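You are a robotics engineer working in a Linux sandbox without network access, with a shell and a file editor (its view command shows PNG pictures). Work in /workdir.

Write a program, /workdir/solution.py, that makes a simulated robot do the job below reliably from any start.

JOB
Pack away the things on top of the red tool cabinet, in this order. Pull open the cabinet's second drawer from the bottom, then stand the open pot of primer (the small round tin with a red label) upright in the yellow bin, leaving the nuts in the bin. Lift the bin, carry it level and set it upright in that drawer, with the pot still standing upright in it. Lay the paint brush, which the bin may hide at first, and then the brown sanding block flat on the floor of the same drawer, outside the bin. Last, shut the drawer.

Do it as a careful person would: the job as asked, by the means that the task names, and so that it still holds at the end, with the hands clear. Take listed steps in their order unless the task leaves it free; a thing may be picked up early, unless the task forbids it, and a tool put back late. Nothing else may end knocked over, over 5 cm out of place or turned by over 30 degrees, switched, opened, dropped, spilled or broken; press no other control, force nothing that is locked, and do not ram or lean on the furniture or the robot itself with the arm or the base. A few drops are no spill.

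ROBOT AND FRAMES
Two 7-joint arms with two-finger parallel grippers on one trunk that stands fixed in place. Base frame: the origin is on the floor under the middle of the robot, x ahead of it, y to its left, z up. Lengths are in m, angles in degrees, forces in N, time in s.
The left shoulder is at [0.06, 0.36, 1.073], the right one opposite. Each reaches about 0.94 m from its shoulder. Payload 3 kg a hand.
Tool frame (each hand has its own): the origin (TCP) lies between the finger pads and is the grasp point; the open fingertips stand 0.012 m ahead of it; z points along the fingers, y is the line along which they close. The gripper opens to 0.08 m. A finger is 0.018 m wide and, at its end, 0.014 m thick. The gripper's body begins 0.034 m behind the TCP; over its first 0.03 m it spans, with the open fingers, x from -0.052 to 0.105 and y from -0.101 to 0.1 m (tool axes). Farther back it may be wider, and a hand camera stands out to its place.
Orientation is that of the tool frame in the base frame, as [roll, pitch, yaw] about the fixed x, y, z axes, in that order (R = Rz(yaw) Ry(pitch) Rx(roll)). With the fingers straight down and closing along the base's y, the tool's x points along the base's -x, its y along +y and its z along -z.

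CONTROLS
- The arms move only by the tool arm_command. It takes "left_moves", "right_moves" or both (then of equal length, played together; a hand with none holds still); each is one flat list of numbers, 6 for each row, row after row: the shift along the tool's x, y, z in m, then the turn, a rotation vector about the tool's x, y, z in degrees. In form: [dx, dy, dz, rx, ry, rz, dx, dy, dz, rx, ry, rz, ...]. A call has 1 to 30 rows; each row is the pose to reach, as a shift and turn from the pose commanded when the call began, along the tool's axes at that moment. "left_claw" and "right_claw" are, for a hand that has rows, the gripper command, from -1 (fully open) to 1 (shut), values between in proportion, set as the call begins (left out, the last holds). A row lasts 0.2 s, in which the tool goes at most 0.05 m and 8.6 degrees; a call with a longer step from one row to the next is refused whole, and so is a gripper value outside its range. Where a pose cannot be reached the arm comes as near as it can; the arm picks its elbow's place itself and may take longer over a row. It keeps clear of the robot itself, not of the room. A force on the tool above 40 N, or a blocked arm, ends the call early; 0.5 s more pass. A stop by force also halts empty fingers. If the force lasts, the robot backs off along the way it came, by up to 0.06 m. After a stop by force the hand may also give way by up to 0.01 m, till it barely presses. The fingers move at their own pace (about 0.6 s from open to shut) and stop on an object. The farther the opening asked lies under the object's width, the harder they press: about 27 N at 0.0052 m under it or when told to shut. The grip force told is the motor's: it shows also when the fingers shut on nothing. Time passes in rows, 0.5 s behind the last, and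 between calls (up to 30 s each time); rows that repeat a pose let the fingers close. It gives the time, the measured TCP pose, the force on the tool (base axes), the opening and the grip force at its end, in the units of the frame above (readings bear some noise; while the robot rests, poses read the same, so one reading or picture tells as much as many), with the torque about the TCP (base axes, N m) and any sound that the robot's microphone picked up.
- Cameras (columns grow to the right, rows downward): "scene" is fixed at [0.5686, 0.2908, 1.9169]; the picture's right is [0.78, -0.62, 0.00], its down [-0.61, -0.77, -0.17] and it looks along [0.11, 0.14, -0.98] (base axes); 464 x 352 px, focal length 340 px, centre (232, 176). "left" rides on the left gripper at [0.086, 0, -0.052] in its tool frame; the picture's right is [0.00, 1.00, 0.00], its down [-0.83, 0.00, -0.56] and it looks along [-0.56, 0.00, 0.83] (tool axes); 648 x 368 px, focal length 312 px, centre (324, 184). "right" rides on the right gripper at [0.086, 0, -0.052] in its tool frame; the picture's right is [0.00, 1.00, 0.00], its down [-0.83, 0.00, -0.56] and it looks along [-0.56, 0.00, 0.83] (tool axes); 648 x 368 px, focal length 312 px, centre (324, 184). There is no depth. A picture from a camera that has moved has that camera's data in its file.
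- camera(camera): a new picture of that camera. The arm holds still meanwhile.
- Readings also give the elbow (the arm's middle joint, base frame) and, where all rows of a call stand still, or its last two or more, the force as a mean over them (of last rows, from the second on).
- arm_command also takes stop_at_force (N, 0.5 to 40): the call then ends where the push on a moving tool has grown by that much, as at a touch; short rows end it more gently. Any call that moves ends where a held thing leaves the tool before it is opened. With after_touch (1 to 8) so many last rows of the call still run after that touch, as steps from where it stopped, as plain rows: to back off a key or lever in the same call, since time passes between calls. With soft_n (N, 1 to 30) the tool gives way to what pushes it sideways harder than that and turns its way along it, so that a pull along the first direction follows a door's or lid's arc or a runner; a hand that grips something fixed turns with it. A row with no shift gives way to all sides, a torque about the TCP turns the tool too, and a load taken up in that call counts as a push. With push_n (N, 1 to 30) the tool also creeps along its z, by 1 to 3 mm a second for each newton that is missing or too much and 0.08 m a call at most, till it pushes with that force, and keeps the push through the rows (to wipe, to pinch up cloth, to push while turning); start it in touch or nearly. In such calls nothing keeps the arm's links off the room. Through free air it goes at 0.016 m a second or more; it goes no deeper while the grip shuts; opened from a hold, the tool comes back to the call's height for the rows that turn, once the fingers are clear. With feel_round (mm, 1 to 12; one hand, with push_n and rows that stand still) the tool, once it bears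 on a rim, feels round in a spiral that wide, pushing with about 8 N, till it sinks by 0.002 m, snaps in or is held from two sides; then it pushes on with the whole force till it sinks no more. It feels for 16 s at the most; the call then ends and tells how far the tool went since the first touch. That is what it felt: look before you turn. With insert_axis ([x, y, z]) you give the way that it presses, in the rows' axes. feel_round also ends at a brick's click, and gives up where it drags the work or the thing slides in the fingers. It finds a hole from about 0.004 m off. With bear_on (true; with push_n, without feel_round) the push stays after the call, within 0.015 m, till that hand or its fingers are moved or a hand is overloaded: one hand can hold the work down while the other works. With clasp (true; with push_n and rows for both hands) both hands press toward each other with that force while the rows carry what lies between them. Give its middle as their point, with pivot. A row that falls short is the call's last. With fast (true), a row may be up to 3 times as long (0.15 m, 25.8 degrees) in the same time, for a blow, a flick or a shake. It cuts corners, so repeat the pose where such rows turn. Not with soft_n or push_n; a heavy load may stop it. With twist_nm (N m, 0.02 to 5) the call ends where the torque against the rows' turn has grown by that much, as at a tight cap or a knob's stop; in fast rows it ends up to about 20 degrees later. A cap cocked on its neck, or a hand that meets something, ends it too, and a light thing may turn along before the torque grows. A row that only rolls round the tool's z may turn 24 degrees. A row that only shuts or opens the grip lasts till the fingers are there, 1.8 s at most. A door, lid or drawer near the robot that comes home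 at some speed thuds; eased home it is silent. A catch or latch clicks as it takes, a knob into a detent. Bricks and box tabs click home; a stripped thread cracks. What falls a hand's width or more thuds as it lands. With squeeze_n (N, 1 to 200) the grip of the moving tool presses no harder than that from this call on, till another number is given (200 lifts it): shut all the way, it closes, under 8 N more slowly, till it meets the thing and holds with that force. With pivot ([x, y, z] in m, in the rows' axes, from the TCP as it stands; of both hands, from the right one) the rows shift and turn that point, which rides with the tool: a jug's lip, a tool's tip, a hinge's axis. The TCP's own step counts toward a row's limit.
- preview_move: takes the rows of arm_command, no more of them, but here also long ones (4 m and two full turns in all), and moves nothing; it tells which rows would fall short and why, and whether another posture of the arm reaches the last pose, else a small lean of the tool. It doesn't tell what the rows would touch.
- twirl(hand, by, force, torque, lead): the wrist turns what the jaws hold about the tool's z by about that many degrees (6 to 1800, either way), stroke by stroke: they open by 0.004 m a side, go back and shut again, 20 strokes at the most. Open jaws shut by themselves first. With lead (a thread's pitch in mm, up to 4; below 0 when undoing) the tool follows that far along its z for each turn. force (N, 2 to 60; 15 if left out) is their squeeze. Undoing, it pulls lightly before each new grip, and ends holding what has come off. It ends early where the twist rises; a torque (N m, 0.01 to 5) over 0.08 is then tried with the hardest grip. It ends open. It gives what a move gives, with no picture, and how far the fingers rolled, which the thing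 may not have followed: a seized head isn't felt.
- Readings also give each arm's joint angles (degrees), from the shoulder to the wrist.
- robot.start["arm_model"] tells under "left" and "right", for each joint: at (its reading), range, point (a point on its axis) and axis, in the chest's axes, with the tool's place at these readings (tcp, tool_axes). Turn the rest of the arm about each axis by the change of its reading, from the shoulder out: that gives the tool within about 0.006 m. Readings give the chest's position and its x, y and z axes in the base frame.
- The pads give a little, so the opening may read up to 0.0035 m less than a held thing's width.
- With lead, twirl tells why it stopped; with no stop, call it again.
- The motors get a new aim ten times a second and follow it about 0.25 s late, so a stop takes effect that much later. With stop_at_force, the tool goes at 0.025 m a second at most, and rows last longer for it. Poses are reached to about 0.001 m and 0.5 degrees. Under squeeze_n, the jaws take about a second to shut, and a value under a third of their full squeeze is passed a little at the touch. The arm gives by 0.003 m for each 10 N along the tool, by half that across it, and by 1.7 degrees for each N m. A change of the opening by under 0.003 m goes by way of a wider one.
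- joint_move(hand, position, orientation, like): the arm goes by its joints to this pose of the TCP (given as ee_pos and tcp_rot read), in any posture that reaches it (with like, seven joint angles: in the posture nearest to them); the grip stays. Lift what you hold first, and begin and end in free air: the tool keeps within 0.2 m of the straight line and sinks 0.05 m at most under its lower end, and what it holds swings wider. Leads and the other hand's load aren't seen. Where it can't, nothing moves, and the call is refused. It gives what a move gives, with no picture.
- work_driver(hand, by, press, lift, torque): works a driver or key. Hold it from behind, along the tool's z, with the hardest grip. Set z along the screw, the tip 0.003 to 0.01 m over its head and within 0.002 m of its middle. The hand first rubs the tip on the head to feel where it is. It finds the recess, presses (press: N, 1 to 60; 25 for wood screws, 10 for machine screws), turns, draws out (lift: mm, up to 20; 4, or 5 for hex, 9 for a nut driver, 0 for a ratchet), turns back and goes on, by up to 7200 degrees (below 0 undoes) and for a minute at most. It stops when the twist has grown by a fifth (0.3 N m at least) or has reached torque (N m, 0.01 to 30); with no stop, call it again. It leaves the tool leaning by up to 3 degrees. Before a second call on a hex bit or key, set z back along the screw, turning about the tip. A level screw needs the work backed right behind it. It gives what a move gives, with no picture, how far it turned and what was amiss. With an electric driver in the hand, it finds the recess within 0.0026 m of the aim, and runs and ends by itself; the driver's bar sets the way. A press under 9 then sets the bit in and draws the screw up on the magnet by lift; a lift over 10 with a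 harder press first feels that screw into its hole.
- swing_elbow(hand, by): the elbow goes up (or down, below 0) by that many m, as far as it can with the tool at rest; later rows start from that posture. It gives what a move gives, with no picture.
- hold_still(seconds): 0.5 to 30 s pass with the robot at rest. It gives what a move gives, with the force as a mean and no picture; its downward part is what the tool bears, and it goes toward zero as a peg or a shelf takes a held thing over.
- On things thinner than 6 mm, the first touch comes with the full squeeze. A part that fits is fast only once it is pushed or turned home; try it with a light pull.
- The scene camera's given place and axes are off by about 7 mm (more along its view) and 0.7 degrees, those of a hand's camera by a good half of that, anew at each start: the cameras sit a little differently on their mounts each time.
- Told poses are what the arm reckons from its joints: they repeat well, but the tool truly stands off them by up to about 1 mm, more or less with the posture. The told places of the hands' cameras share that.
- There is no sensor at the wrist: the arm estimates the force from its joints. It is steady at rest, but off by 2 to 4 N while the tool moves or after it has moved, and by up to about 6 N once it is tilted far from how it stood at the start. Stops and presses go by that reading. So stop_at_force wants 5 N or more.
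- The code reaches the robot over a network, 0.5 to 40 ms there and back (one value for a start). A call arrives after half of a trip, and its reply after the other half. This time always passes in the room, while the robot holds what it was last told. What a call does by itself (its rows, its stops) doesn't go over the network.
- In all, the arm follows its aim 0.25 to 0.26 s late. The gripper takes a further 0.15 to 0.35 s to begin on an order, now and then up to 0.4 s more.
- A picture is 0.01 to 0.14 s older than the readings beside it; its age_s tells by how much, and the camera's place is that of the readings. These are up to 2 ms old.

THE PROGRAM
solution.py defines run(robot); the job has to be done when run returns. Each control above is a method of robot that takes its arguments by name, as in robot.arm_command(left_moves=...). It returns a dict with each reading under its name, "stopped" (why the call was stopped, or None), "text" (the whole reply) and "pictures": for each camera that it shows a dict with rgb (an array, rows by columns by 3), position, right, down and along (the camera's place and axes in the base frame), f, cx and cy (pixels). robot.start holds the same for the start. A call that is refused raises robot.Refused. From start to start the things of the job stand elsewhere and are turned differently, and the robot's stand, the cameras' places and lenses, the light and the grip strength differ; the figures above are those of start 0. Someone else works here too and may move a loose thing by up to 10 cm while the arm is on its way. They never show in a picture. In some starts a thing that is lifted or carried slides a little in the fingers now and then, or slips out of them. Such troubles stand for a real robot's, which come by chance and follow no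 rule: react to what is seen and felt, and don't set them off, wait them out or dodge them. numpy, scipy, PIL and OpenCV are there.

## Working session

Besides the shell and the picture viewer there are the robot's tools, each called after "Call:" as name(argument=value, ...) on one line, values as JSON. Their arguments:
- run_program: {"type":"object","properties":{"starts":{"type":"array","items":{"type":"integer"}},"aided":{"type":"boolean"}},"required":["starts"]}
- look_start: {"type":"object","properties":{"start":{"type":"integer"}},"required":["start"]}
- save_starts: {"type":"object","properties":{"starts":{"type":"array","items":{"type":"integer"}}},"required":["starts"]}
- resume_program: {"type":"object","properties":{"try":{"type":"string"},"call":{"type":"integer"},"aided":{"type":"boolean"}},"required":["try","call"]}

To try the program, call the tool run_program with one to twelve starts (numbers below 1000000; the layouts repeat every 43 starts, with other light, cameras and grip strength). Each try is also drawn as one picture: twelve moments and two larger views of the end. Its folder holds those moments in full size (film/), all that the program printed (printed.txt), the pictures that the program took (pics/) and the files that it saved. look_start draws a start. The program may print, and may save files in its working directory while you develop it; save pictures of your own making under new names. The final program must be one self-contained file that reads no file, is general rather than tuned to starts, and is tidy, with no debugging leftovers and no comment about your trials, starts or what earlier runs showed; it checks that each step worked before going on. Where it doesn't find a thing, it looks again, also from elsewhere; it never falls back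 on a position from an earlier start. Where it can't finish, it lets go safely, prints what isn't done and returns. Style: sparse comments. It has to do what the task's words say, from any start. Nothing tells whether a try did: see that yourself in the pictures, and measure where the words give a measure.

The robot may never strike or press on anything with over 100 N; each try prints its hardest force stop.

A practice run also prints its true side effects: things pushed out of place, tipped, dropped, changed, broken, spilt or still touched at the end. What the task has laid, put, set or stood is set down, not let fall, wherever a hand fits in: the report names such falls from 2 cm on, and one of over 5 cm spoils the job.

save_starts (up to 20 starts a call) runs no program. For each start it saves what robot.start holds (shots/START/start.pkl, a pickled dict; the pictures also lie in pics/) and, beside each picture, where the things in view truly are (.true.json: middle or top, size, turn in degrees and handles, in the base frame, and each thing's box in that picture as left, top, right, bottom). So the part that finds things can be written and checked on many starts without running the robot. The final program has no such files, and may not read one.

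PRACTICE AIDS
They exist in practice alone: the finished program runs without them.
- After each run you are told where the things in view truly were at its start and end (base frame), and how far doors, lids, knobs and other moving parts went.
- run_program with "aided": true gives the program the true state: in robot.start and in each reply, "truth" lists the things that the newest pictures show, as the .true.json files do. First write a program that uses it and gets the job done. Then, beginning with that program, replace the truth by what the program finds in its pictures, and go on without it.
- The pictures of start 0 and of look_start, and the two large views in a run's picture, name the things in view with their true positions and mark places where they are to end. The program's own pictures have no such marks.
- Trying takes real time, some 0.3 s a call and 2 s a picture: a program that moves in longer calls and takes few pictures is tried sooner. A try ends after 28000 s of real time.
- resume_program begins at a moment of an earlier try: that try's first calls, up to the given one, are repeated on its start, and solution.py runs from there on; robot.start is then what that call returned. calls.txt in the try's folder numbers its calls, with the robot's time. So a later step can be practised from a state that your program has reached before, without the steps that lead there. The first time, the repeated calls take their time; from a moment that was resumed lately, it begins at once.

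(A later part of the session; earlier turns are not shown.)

View /workdir/dev/m0.png

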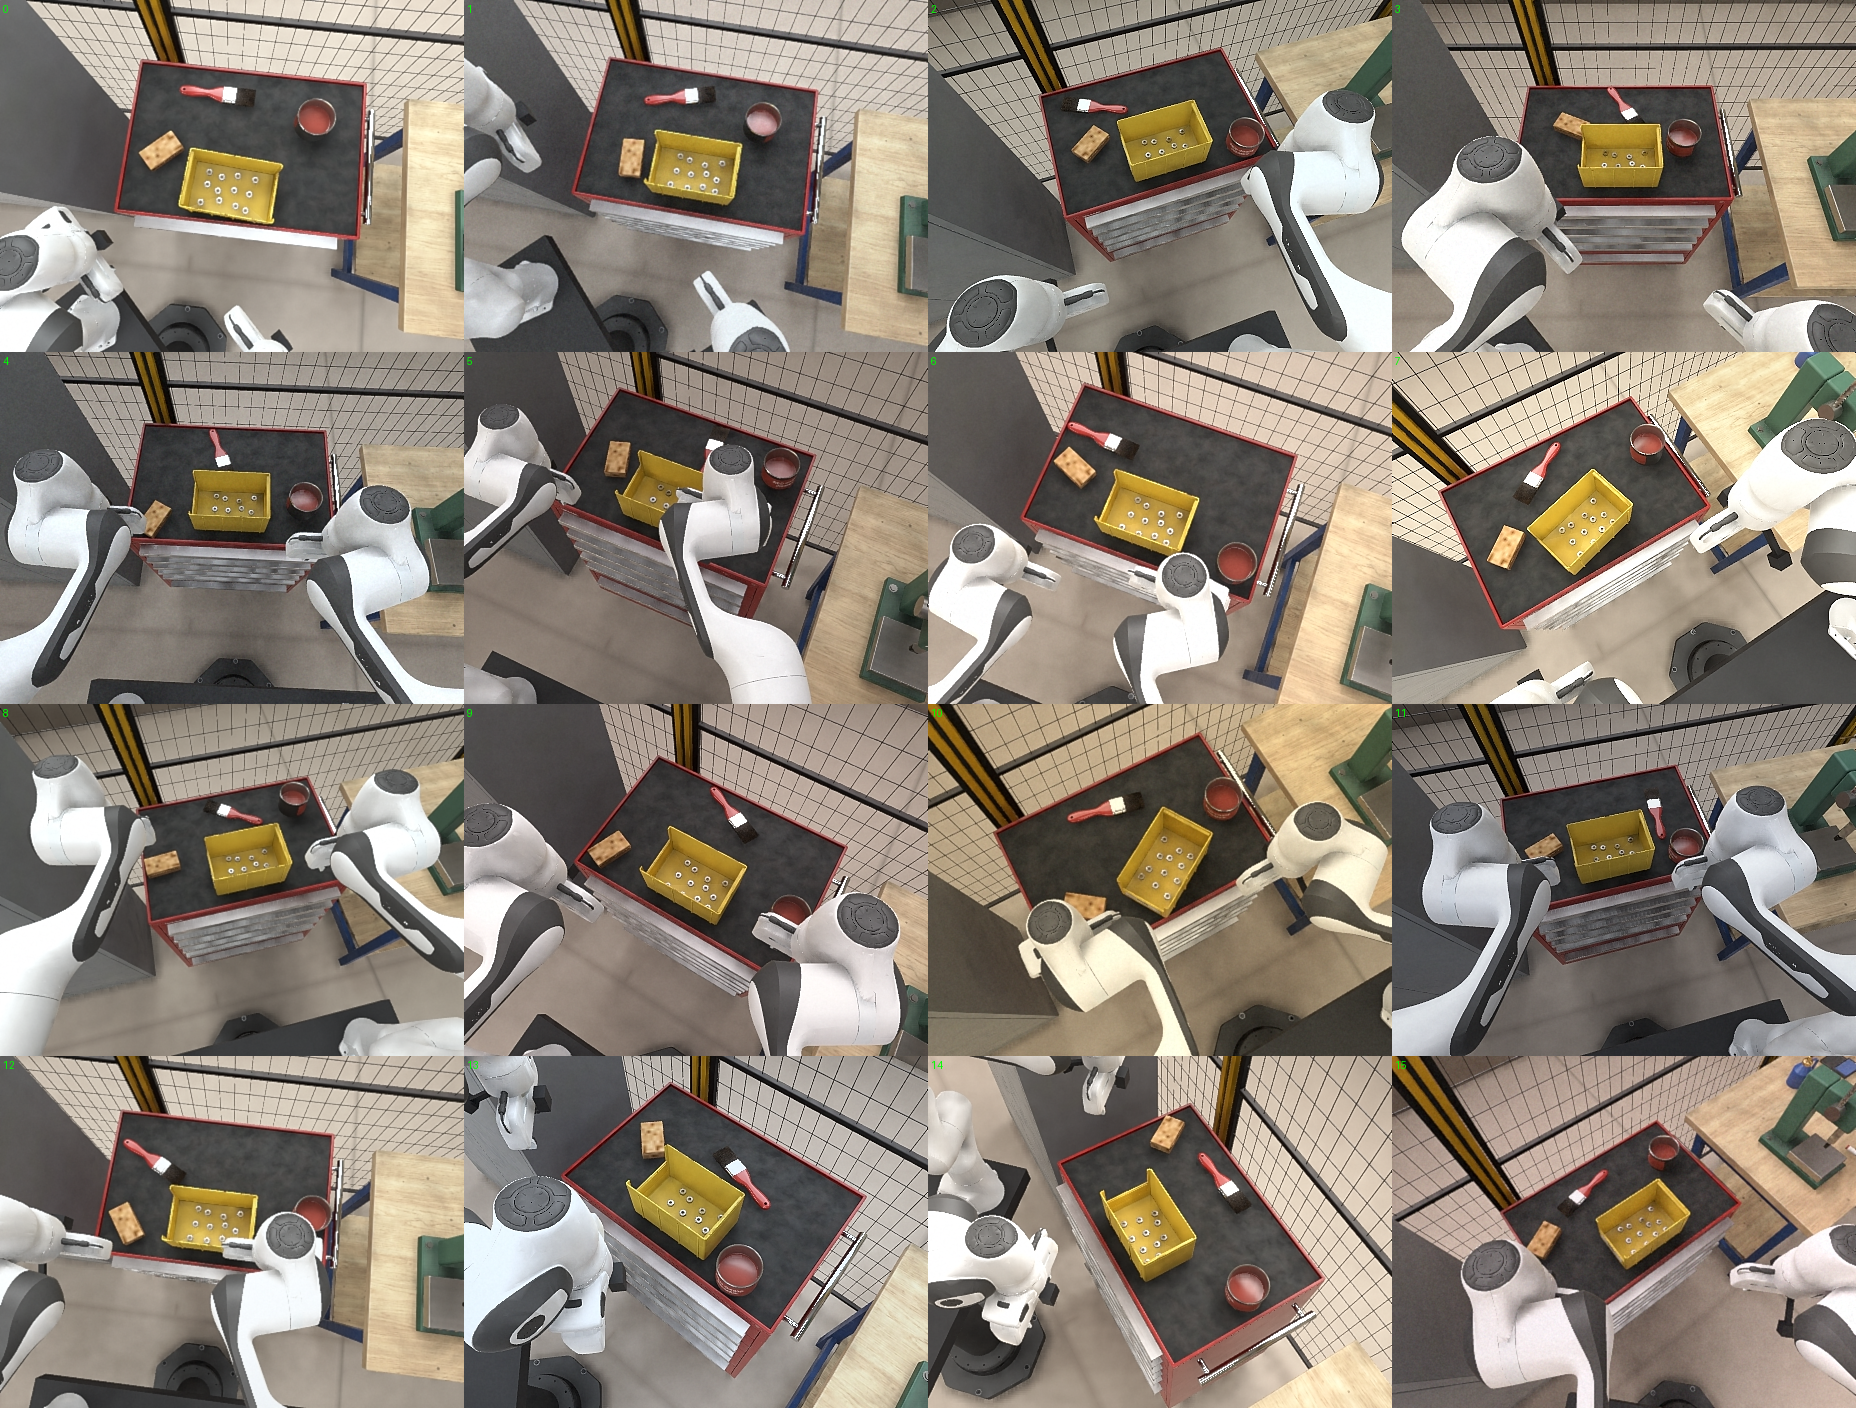

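View /workdir/dev/m1.png

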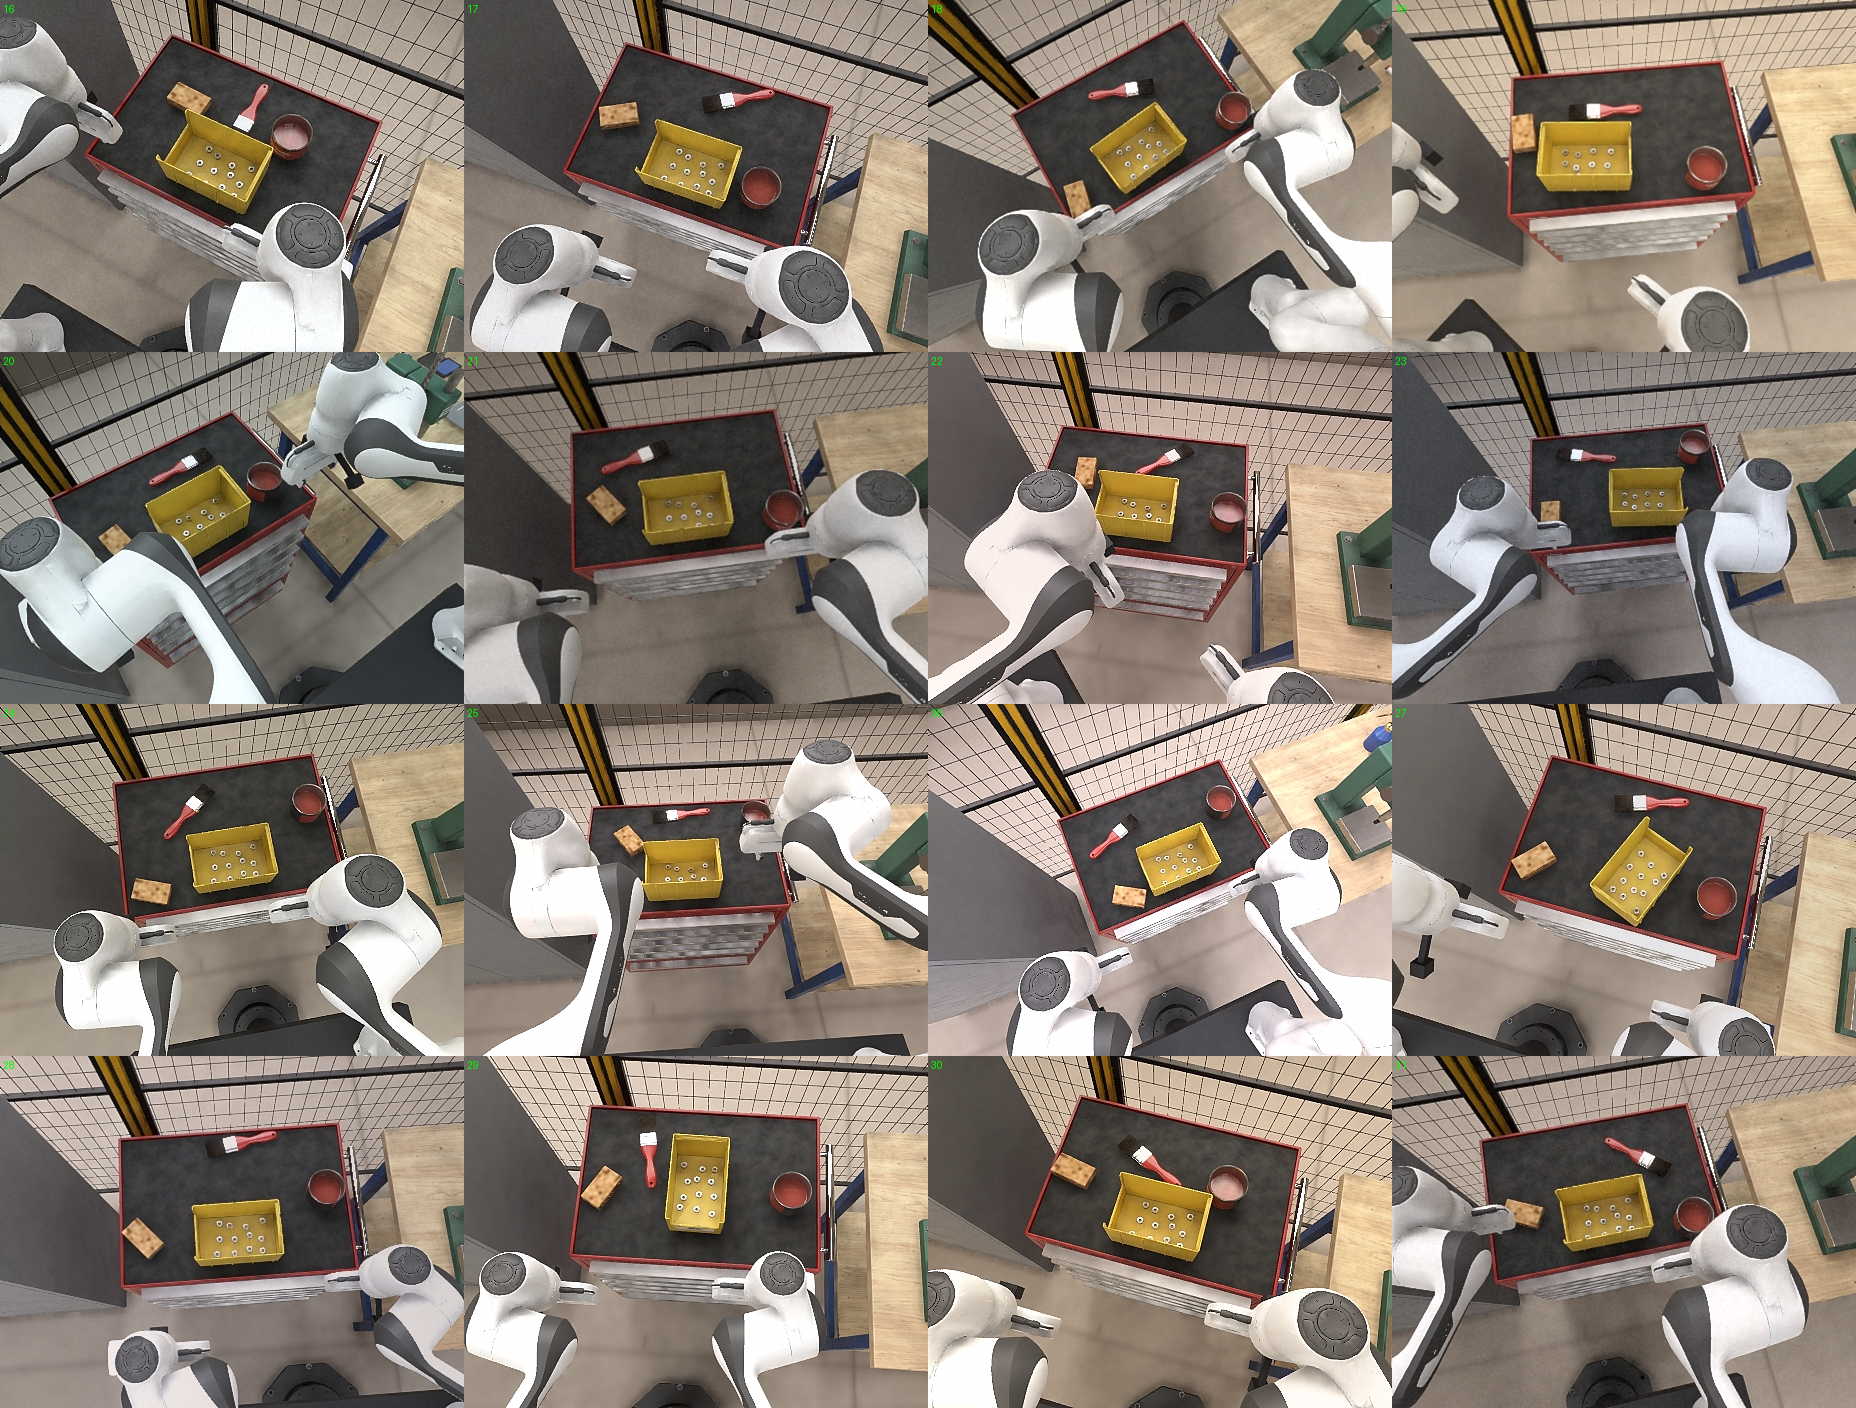

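View /workdir/dev/m2.png

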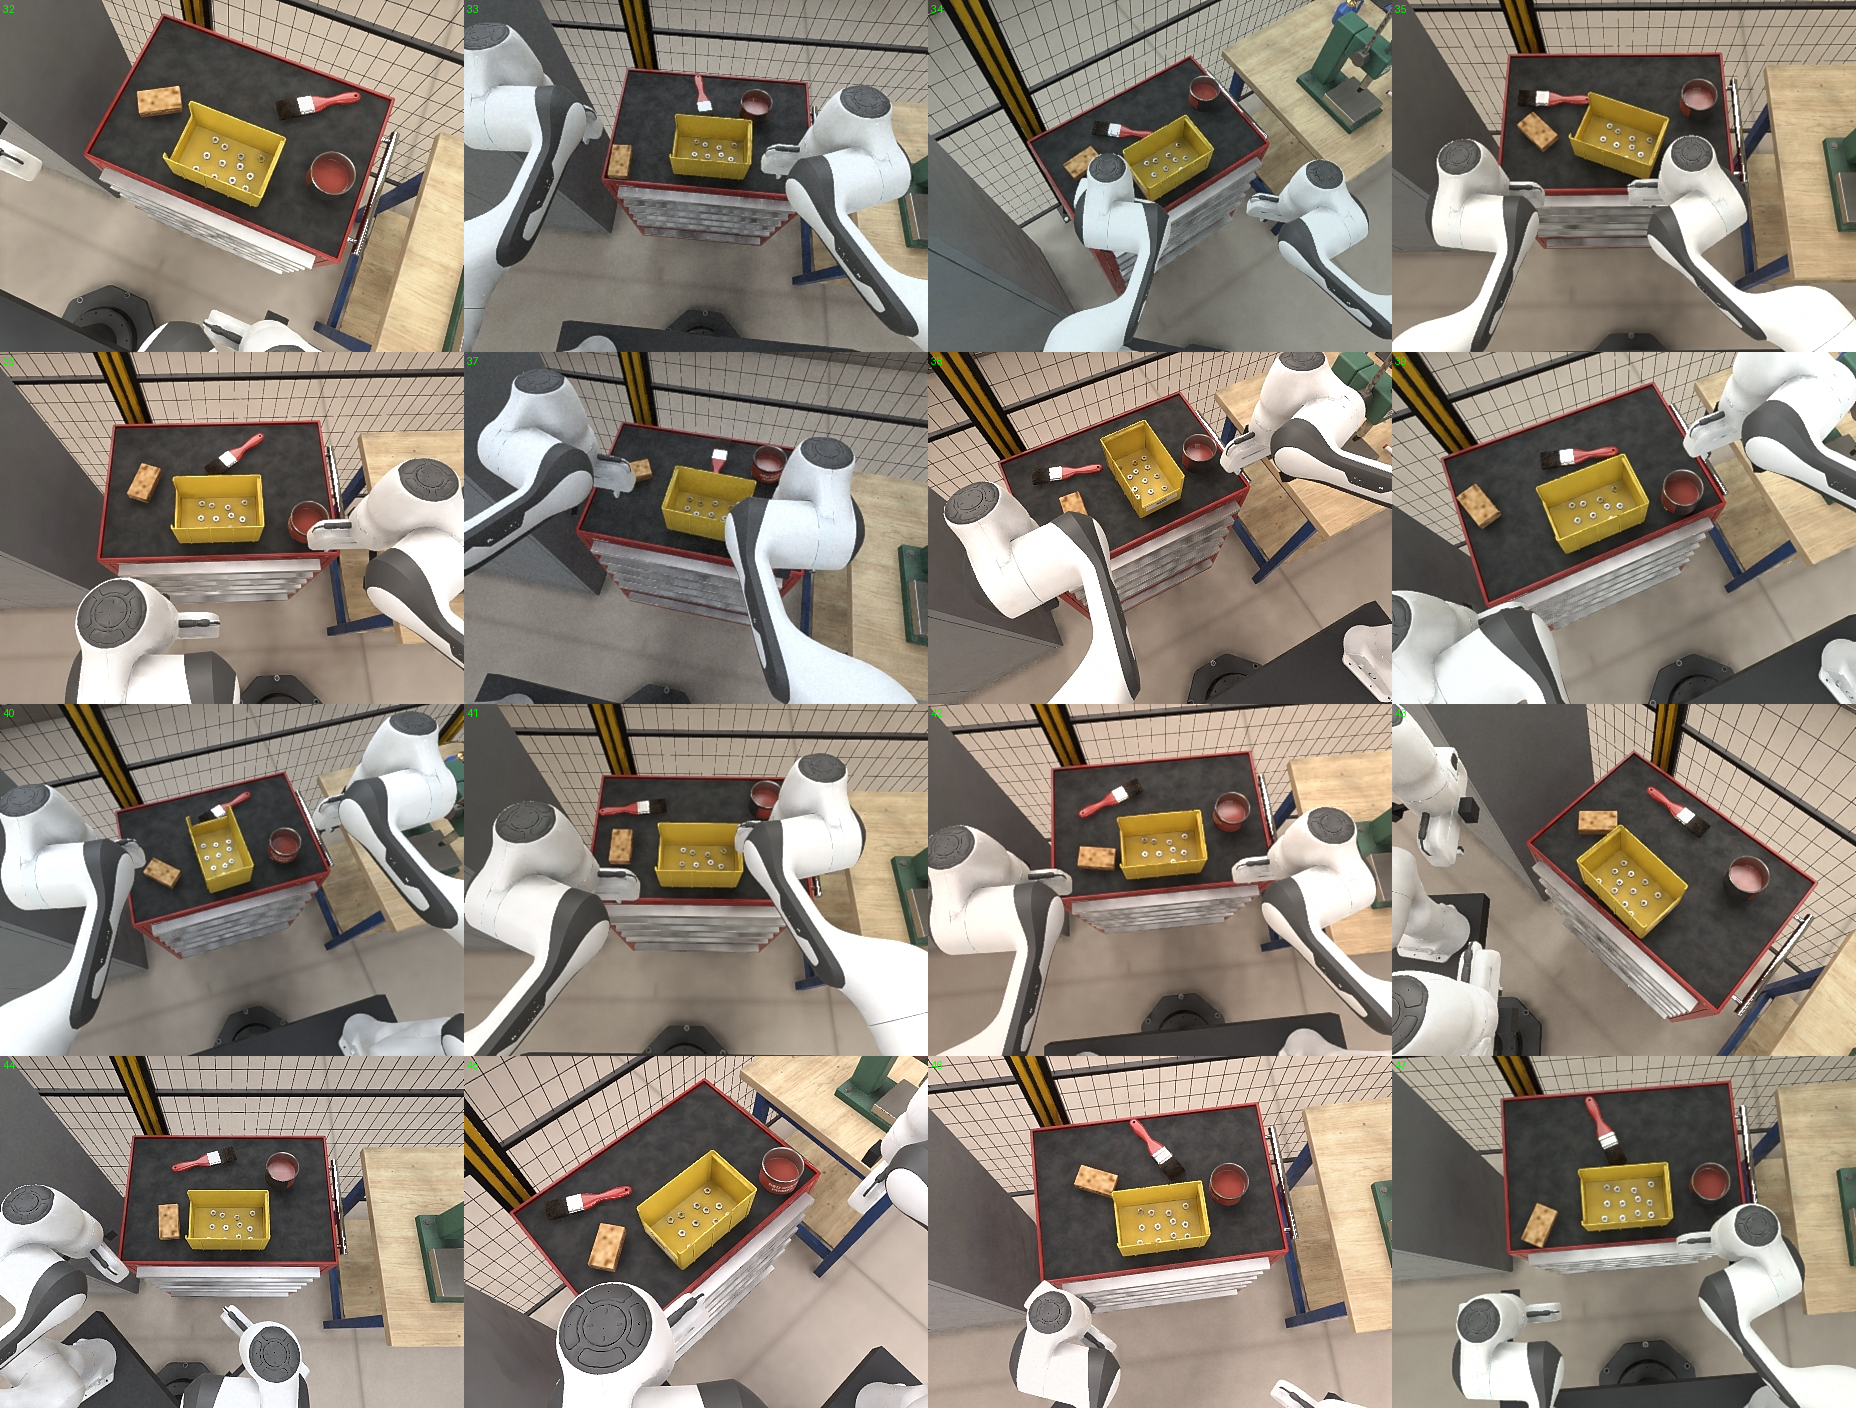

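```bash
cd /workdir; cat > dev/base0.py <<'E'
import numpy as np, cv2, pickle, time
from scipy.spatial.transform import Rotation as Rot, Slerp
UP=np.array([0,0,1.])
def unit(v): v=np.asarray(v,float); return v/np.linalg.norm(v)
def frame(z,y):
    z=unit(z); y=np.asarray(y,float); y=unit(y-z*(y@z)); return np.column_stack([np.cross(y,z),y,z])
def rot(axis,deg): return Rot.from_rotvec(unit(axis)*np.radians(deg)).as_matrix()
def down(yaw=0,pitch=0,roll=0):
    return rot(UP,yaw)@frame([0,0,-1],[0,1,0])@rot([0,1,0],pitch)@rot([1,0,0],roll)
class B:
    def __init__(s,robot): s.r=robot; s.last=robot.start; s.n=0; s.log=[]
    def pose(s,h): return np.array(s.last[h+'_ee_pos']),Rot.from_euler('xyz',s.last[h+'_tcp_rot'],degrees=True).as_matrix()
    def rows(s,h,P,R,step=0.04,turn=7.5):
        p,r=s.pose(h); d=r.T@(np.asarray(P)-p); w=Rot.from_matrix(r.T@R).as_rotvec(degrees=True)
        n=int(max(1,np.ceil(np.linalg.norm(d)/step),np.ceil(np.linalg.norm(w)/turn)))
        return [np.r_[d,w]*(i+1)/n for i in range(n)]
    def go(s,h,P,R=None,claw=None,step=0.04,turn=7.5,**kw):
        if R is None: R=s.pose(h)[1]
        while True:
            rows=s.rows(h,P,R,step,turn)
            a={h+'_moves':[float(x) for r in rows[:30] for x in r]}
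            if claw is not None: a[h+'_claw']=claw
            s.take(s.r.arm_command(**a,**kw))
            if len(rows)<=30 or s.last['stopped']: break
        s.show(h,P,R)
        return s.last
    def take(s,rep):
        s.last={**s.last,**rep}
        s.log.append({k:v for k,v in rep.items() if k!='pictures'})
    def show(s,h,P=None,R=None):
        p,r=s.pose(h); l=s.last
        e='' if P is None else 'err %.4f %.1f'%(np.linalg.norm(p-P),np.degrees(Rot.from_matrix(r.T@R).magnitude()))
        print(h,l['clock'],p,e,'F',l[h+'_ft_force'],'T',l[h+'_ft_torque'],'w',l[h+'_grip_width'],l[h+'_finger_force'],'q',l[h+'_joint angles'],l['stopped'],list(l.get('pictures',{})))
    def claw(s,h,c,n=4,**kw):
        s.take(s.r.arm_command(**{h+'_moves':[0.]*6*n,h+'_claw':c},**kw)); s.show(h)
    def jm(s,h,P,R,like=None):
        kw={} if like is None else {'like':[float(x) for x in like]}
        s.take(s.r.joint_move(hand=h,position=[float(x) for x in P],orientation=[float(x) for x in Rot.from_matrix(R).as_euler('xyz',degrees=True)],**kw)); s.show(h,P,R)
    def pic(s,c,name):
        rep=s.r.camera(camera=c); s.take(rep); p=rep['pictures'][c]
        pickle.dump(p,open(name+'.pkl','wb')); cv2.imwrite(name+'.png',p['rgb'][:,:,::-1]); return p
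def look(cam,target,right):
    """tool pose that puts the hand camera at cam looking at target"""
    a=unit(np.asarray(target)-cam); y=np.asarray(right,float); y=unit(y-a*(y@a)); d=np.cross(a,y)
    C=np.column_stack([y,d,a]); T=np.column_stack([[0,1,0],unit([-.828,0,-.561]),unit([-.561,0,.828])])
    R=C@T.T
    return np.asarray(cam)-R@np.array([.086,0,-.052]),R
E
cat > dev/e1.py <<'E'
def run(robot):
    b=B(robot); print(robot.start['text'])
    b.go('right',[0.62,-0.186,1.20],down(0))
    print(b.last['text'])
    b.go('right',[0.70,-0.186,1.12],down(0)); b.pic('right','a_pot')
    b.go('right',*look(np.array([0.55,-0.186,1.09]),[0.737,-0.186,1.0],[0,1,0])); b.pic('right','b_pot')
    b.go('right',[0.62,-0.186,1.25],down(0))
    b.go('right',*look(np.array([0.62,0.05,1.32]),[0.71,0.05,1.0],[0,1,0])); b.pic('right','c_bin')
    b.go('right',*look(np.array([0.42,0.0,1.2]),[0.71,0.05,1.0],[0,1,0])); b.pic('right','d_bin')
    b.go('right',*look(np.array([0.3,-0.2,0.85]),[0.56,-0.2,0.6],[0,1,0])); b.pic('right','e_front')
    b.go('right',*look(np.array([0.35,-0.25,0.62]),[0.56,-0.25,0.54],[0,1,0])); b.pic('right','f_front')
    b.pic('scene','g_scene')
    b.go('left',*look(np.array([0.45,0.36,1.25]),[0.4,0.0,0.8],[1,0,0])); b.pic('left','h_rob')
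E
cat dev/base0.py dev/e1.py > solution.py
```

```text
(no output)
```

Call:
run_program(starts=[4], aided=true)

```text
start 4: the program ran to its end; ended at 19 s after 17 calls; force stops 1, the hardest at 40 N; side effects: none; picture: runs/005_start4/film.png
truly, at the start (base frame, m): fifth tool cabinet drawer middle [0.715, 0.05, 0.433], slid to 0.0 (shut 0.0, open 0.375); primer pot middle [0.737, -0.186, 0.997], turned -101.0 degrees; nut bin top [0.71, 0.05, 0.964], turned -180.0 degrees; nut bin middle [0.71, 0.05, 1.022], turned -180.0 degrees; paint brush middle [0.925, 0.095, 0.968], turned -160.0 degrees; sanding block middle [0.662, 0.294, 0.975], turned -27.0 degrees; nut middle [0.756, -0.028, 0.968], turned 41.0 degrees; nut middle [0.757, 0.099, 0.968], turned 51.0 degrees
truly, at the end (base frame, m): fifth tool cabinet drawer middle [0.715, 0.05, 0.433], slid to 0.0 (shut 0.0, open 0.375); primer pot middle [0.737, -0.186, 0.997], turned -101.0 degrees; nut bin top [0.71, 0.05, 0.964], turned -180.0 degrees; nut bin middle [0.71, 0.05, 1.022], turned -180.0 degrees; paint brush middle [0.925, 0.095, 0.968], turned -160.0 degrees; sanding block middle [0.662, 0.294, 0.975], turned -27.0 degrees; nut middle [0.71, 0.101, 0.968], turned 1.0 degrees; third tool cabinet drawer middle [0.721, 0.05, 0.685], slid to 0.0 (shut 0.0, open 0.375); fourth tool cabinet drawer middle [0.721, 0.05, 0.592], slid to 0.0 (shut 0.0, open 0.375); nut middle [0.757, 0.099, 0.968], turned 51.0 degrees; second tool cabinet drawer middle [0.721, 0.05, 0.779], slid to 0.0 (shut 0.0, open 0.375); nut middle [0.749, 0.069, 0.968], turned 14.0 degrees
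truly, parts that move: fifth tool cabinet drawer slides from 0 (shut) to 375 (open) mm: 0 at the start, 0 to 0 on the way, 0 at the end; top tool cabinet drawer slides from 0 (shut) to 375 (open) mm: 0 at the start, 0 to 0 on the way, 0 at the end; second tool cabinet drawer slides from 0 (shut) to 375 (open) mm: 0 at the start, 0 to 0 on the way, 0 at the end; third tool cabinet drawer slides from 0 (shut) to 375 (open) mm: 0 at the start, 0 to 0 on the way, 0 at the end; fourth tool cabinet drawer slides from 0 (shut) to 375 (open) mm: 0 at the start, 0 to 0 on the way, 0 at the end
116.4, 3.0, 80.6, 20.1]
right_elbow: [0.042, -0.3491, 1.3989]
chest position: [0.0, 0.0, 1.0729]
chest axes: [[1.0, 0.0, 0.0], [0.0, 1.0, 0.0], [0.0, 0.0, 1.0]]
right 1.4 [ 0.62   -0.1863  1.201 ] err 0.0010 0.1 F [-1.4, -1.0, 0.4] T [-0.06, -0.07, 0.03] w 0.0802 0.1 q [8.9, 4.6, 8.7, 93.7, -0.7, 81.9, 17.7] None []
clock: 1.4
left_ee_pos: [0.5314, 0.3303, 1.2103]
left_tcp_rot: [180.0, 0.1, -179.9]
left_ft_force: [0.1, 0.0, -0.2]
left_ft_torque: [0.16, 0.1, -0.16]
left_grip_width: 0.0802
left_finger_force: 0.0
left_joint angles: [-0.8, -16.1, 3.8, 115.6, 1.0, 80.3, 2.8]
left_elbow: [0.0518, 0.354, 1.399]
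right_ee_pos: [0.62, -0.1863, 1.201]
right_tcp_rot: [-180.0, -0.1, -180.0]
right_ft_force: [-1.4, -1.0, 0.4]
right_ft_torque: [-0.06, -0.07, 0.03]
right_grip_width: 0.0802
right_finger_force: 0.1
right_joint angles: [8.9, 4.6, 8.7, 93.7, -0.7, 81.9, 17.7]
right_elbow: [0.163, -0.331, 1.381]
right joints allow a turn about the tool's z of: [100.0, -220.0]
chest position: [-0.0004, 0.0, 1.0729]
chest axes: [[1.0, 0.0, 0.0004], [0.0, 1.0, 0.0], [-0.0004, 0.0, 1.0]]
right 2.5 [ 0.7    -0.1856  1.1195] err 0.0006 0.1 F [0.1, 0.6, 0.2] T [-0.18, -0.01, 0.04] w 0.0802 0.1 q [8.8, 19.7, 7.8, 85.0, -2.7, 75.6, 16.8] None []
right 4.1 [ 0.6502 -0.1859  1.0875] err 0.0008 0.4 F [2.1, 0.3, 0.0] T [-0.16, 0.12, -0.18] w 0.0802 0.1 q [10.0, -0.2, 6.7, 126.6, -19.7, 25.3, 32.3] None []
right 5.9 [ 0.6207 -0.1861  1.2503] err 0.0008 0.2 F [0.5, 1.1, 1.4] T [-0.16, 0.13, 0.01] w 0.0802 0.1 q [10.7, 6.0, 7.0, 84.6, -0.6, 89.6, 17.7] None []
right 7.3 [ 0.654  -0.0682  1.2451] err 0.1223 9.0 F [0.3, 0.6, -0.2] T [-0.13, 0.1, 0.09] w 0.0802 0.2 q [21.1, 41.4, 10.1, 29.4, -2.3, 117.8, 28.2] None []
right 9.3 [0.5181 0.0127 1.1841] err 0.0008 0.4 F [-1.2, -0.4, -0.5] T [-0.09, -0.23, -0.08] w 0.0802 0.0 q [24.1, -6.6, 16.3, 115.6, -8.6, 50.9, 39.3] None []
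right 12.3 [ 0.3953 -0.1988  0.8163] err 0.0014 0.2 F [0.8, 1.3, 1.1] T [-0.22, 0.0, -0.13] w 0.0802 0.0 q [8.4, 8.7, 5.7, 158.4, -72.6, 3.8, 86.2] None []
right 15.1 [ 0.4445 -0.2473  0.6407] err 0.0153 1.8 F [0.5, -0.3, 0.3] T [-0.21, 0.01, -0.15] w 0.0802 0.1 q [-52.9, 69.5, 43.9, 142.1, -157.9, 55.3, 118.7] stopped in row 6 (right hand): the force on the tool passed its limit at 40 N (the readings are from after the stop); the commanded pose is now the measured one []
left 19.0 [0.4433 0.2698 1.2047] err 0.0014 0.2 F [0.9, -1.7, 0.4] T [0.31, 0.09, 0.02] w 0.0802 0.1 q [16.8, -27.8, -4.8, 126.4, 2.9, 84.5, -80.9] None []
```

```bash
cd /workdir; ls runs/005_start4 runs/005_start4/*/; cat runs/005_start4/calls.txt; cat > dev/mont.py <<'E'
import sys,cv2,numpy as np
out,cols,scale=sys.argv[1],int(sys.argv[2]),float(sys.argv[3])
ims=[]
for f in sys.argv[4:]:
    im=cv2.resize(cv2.imread(f),None,fx=scale,fy=scale,interpolation=cv2.INTER_AREA if scale<1 else cv2.INTER_CUBIC)
    cv2.putText(im,'/'.join(f.split('/')[-3:]).replace('runs/','').replace('/pics','')[:-4],(3,12),0,0.4,(0,255,0),1); ims.append(im)
h=max(i.shape[0] for i in ims); w=max(i.shape[1] for i in ims)
W=np.zeros((h*((len(ims)+cols-1)//cols),w*cols,3),np.uint8)
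for k,i in enumerate(ims): W[k//cols*h:k//cols*h+i.shape[0],k%cols*w:k%cols*w+i.shape[1]]=i
cv2.imwrite(out,W)
E
python3 dev/mont.py dev/v.png 2 1.2 runs/005_start4/[a-h]_*.png
```

```text
runs/005_start4:
a_pot.pkl
a_pot.png
b_pot.pkl
b_pot.png
c_bin.pkl
c_bin.png
calls.txt
d_bin.pkl
d_bin.png
e_front.pkl
e_front.png
f_front.pkl
f_front.png
film
film.png
g_scene.pkl
g_scene.png
h_rob.pkl
h_rob.png
pics
printed.txt
solution.py

runs/005_start4/film/:
00_0s.png
01_0s.png
02_6s.png
03_6s.png
04_6s.png
05_12s.png
06_12s.png
07_15s.png
08_15s.png
09_15s.png
10_19s.png
11_19s.png

runs/005_start4/pics/:
000_left.json
000_left.png
000_right.json
000_right.png
000_scene.json
000_scene.png
003_right.json
003_right.png
005_right.json
005_right.png
009_right.json
009_right.png
011_right.json
011_right.png
014_right.json
014_right.png
016_right.json
016_right.png
017_scene.json
017_scene.png
019_left.json
019_left.png
1 1.4 s arm_command
2 2.5 s arm_command
3 2.5 s camera
4 4.1 s arm_command
5 4.1 s camera
6 5.9 s arm_command
7 7.3 s arm_command
8 7.3 s camera
9 9.3 s arm_command
10 9.3 s camera
11 12.3 s arm_command
12 12.3 s camera
13 15.1 s arm_command
14 15.1 s camera
15 15.1 s camera
16 19.0 s arm_command
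17 19.0 s camera
```

View /workdir/dev/v.png

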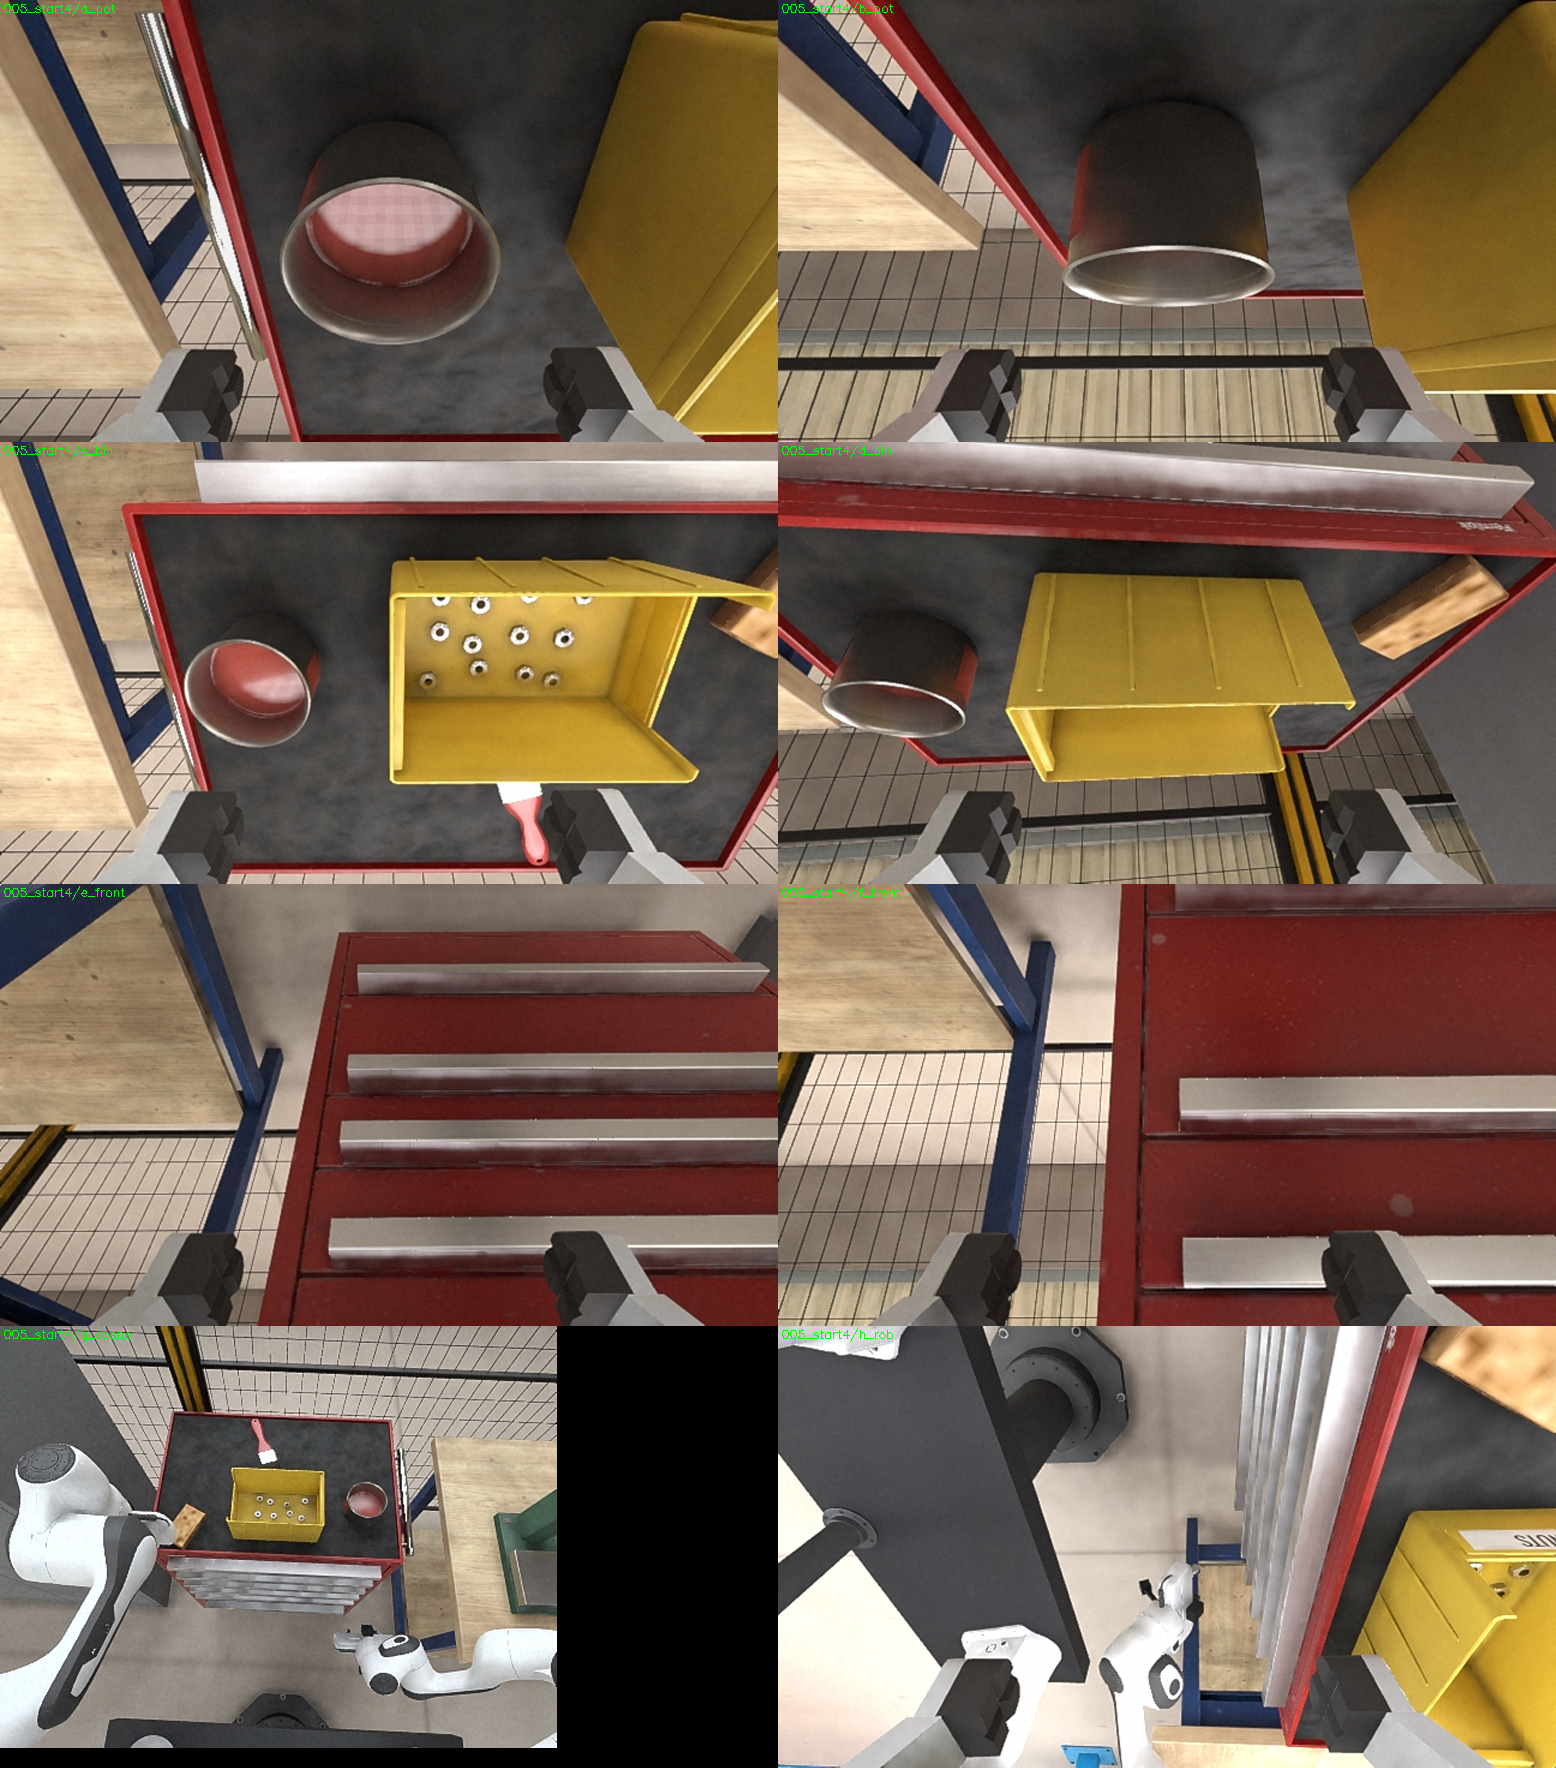

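View /workdir/runs/005_start4/film.png

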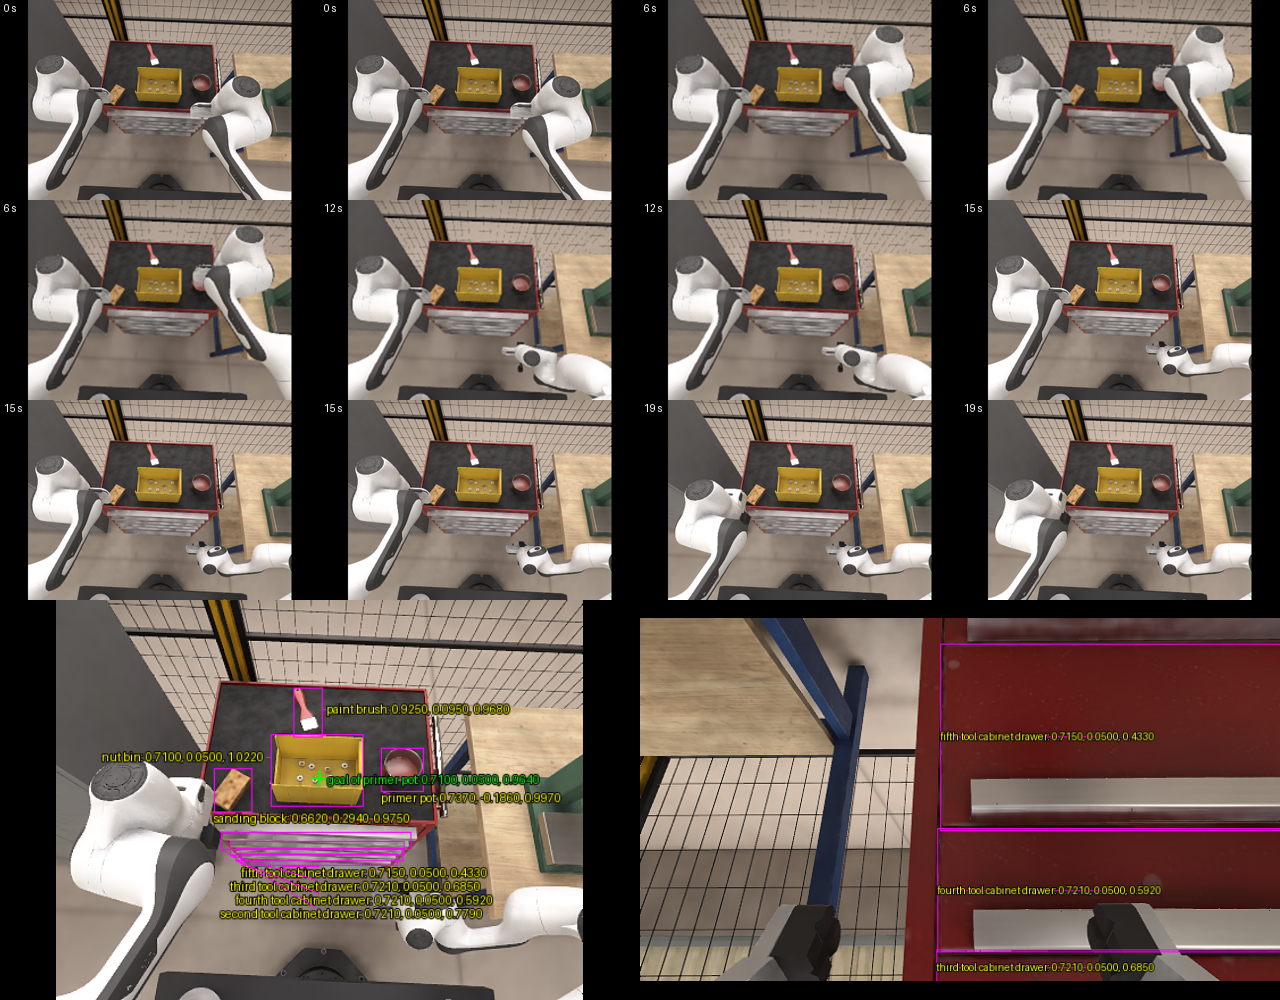

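```bash
cd /workdir; cat > dev/util.py <<'E'
import json,pickle,numpy as np,cv2
def truth(s,d='shots'):
    T={}
    for c in ['left','right','scene']:
        for t in json.load(open(f'/workdir/{d}/{s}/pics/000_{c}.true.json'))['things']:
            if 'top' in t: T['binfloor']=t
            else: T[t['name']]=t
    return T
def start(s): return pickle.load(open(f'/workdir/shots/{s}/start.pkl','rb'))
def cab(s):
    t=truth(s)['fifth tool cabinet drawer']; a=np.round(np.degrees(np.arctan2(-t['axis'][1],-t['axis'][0])))
    return np.array(t['handles'][0][:2]),a
def tobase(s,P):
    o,a=cab(s); c,sn=np.cos(np.radians(a)),np.sin(np.radians(a)); P=np.asarray(P,float)
    return np.stack([o[0]+c*P[...,0]-sn*P[...,1],o[1]+sn*P[...,0]+c*P[...,1],P[...,2]],-1)
def proj(p,P):
    d=np.asarray(P,float)-p['position']; z=d@p['along']
    z=np.where(z>0.01,z,np.nan)
    return np.stack([p['cx']+p['f']*(d@p['right'])/z,p['cy']+p['f']*(d@p['down'])/z],-1)
def ray(p,u,v):
    return np.array(p['along'])+np.array(p['right'])*(u-p['cx'])/p['f']+np.array(p['down'])*(v-p['cy'])/p['f']
def hit(p,u,v,z,ax=2):
    r=ray(p,u,v); return p['position']+r*(z-p['position'][ax])/r[ax]
def tri(obs):
    A=np.zeros((3,3)); b=np.zeros(3)
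    for p,u,v in obs:
        r=ray(p,u,v); r/=np.linalg.norm(r); M=np.eye(3)-np.outer(r,r); A+=M; b+=M@p['position']
    return np.linalg.solve(A,b)
def loadpic(f):
    if f.endswith('.pkl'): return pickle.load(open(f,'rb'))
    p={k:(np.array(v) if isinstance(v,list) else v) for k,v in json.load(open(f[:-4]+'.json')).items()}; p['rgb']=cv2.imread(f)[:,:,::-1].copy(); return p
E
cat > dev/rect.py <<'E'
from util import *
import warnings; warnings.simplefilter('ignore')
def med(z,u0,u1,v0,v1,res,base=False,cams=('scene',)):
    U,V=np.meshgrid(np.arange(u1,u0,-res),np.arange(v1,v0,-res),indexing='ij'); P=np.stack([U,V,U*0+z],-1); S=[]
    for s in range(60):
      for c in cams:
        p=start(s)['pictures'][c]; uv=np.nan_to_num(proj(p,P if base else tobase(s,P)),nan=-99).astype(np.float32)-0.5
        S.append(cv2.remap(p['rgb'].astype(np.float32),uv[...,0],uv[...,1],cv2.INTER_LINEAR,borderValue=(np.nan,)*3))
    im=np.nan_to_num(np.nanmedian(S,0)).astype(np.uint8)[:,:,::-1].copy()
    for u in np.arange(np.ceil(u0*10)/10,u1,.1):
        y=int((u1-u)/res); cv2.putText(im,'%.1f'%u,(0,y+4),0,.35,(0,255,0))
        for v in np.arange(np.ceil(v0*10)/10,v1,.1): cv2.circle(im,(int((v1-v)/res),y),1,(0,255,0),-1)
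    for v in np.arange(np.ceil(v0*10)/10,v1,.2): cv2.putText(im,'%.1f'%v,(int((v1-v)/res)-10,10),0,.35,(0,255,0))
    cv2.putText(im,'z=%g'%z,(40,30),0,.6,(0,0,255),2)
    return im
if __name__=='__main__':
    a=[med(z,-.5,.9,-1.1,.9,.003) for z in (0,0.8,0.9,0.97)]
    cv2.imwrite('v.png',np.vstack([np.hstack(a[:2]),np.hstack(a[2:])]))
E
cd dev; time python3 rect.py
```

```text
real	0m28.825s
user	0m24.407s
sys	0m5.157s
```

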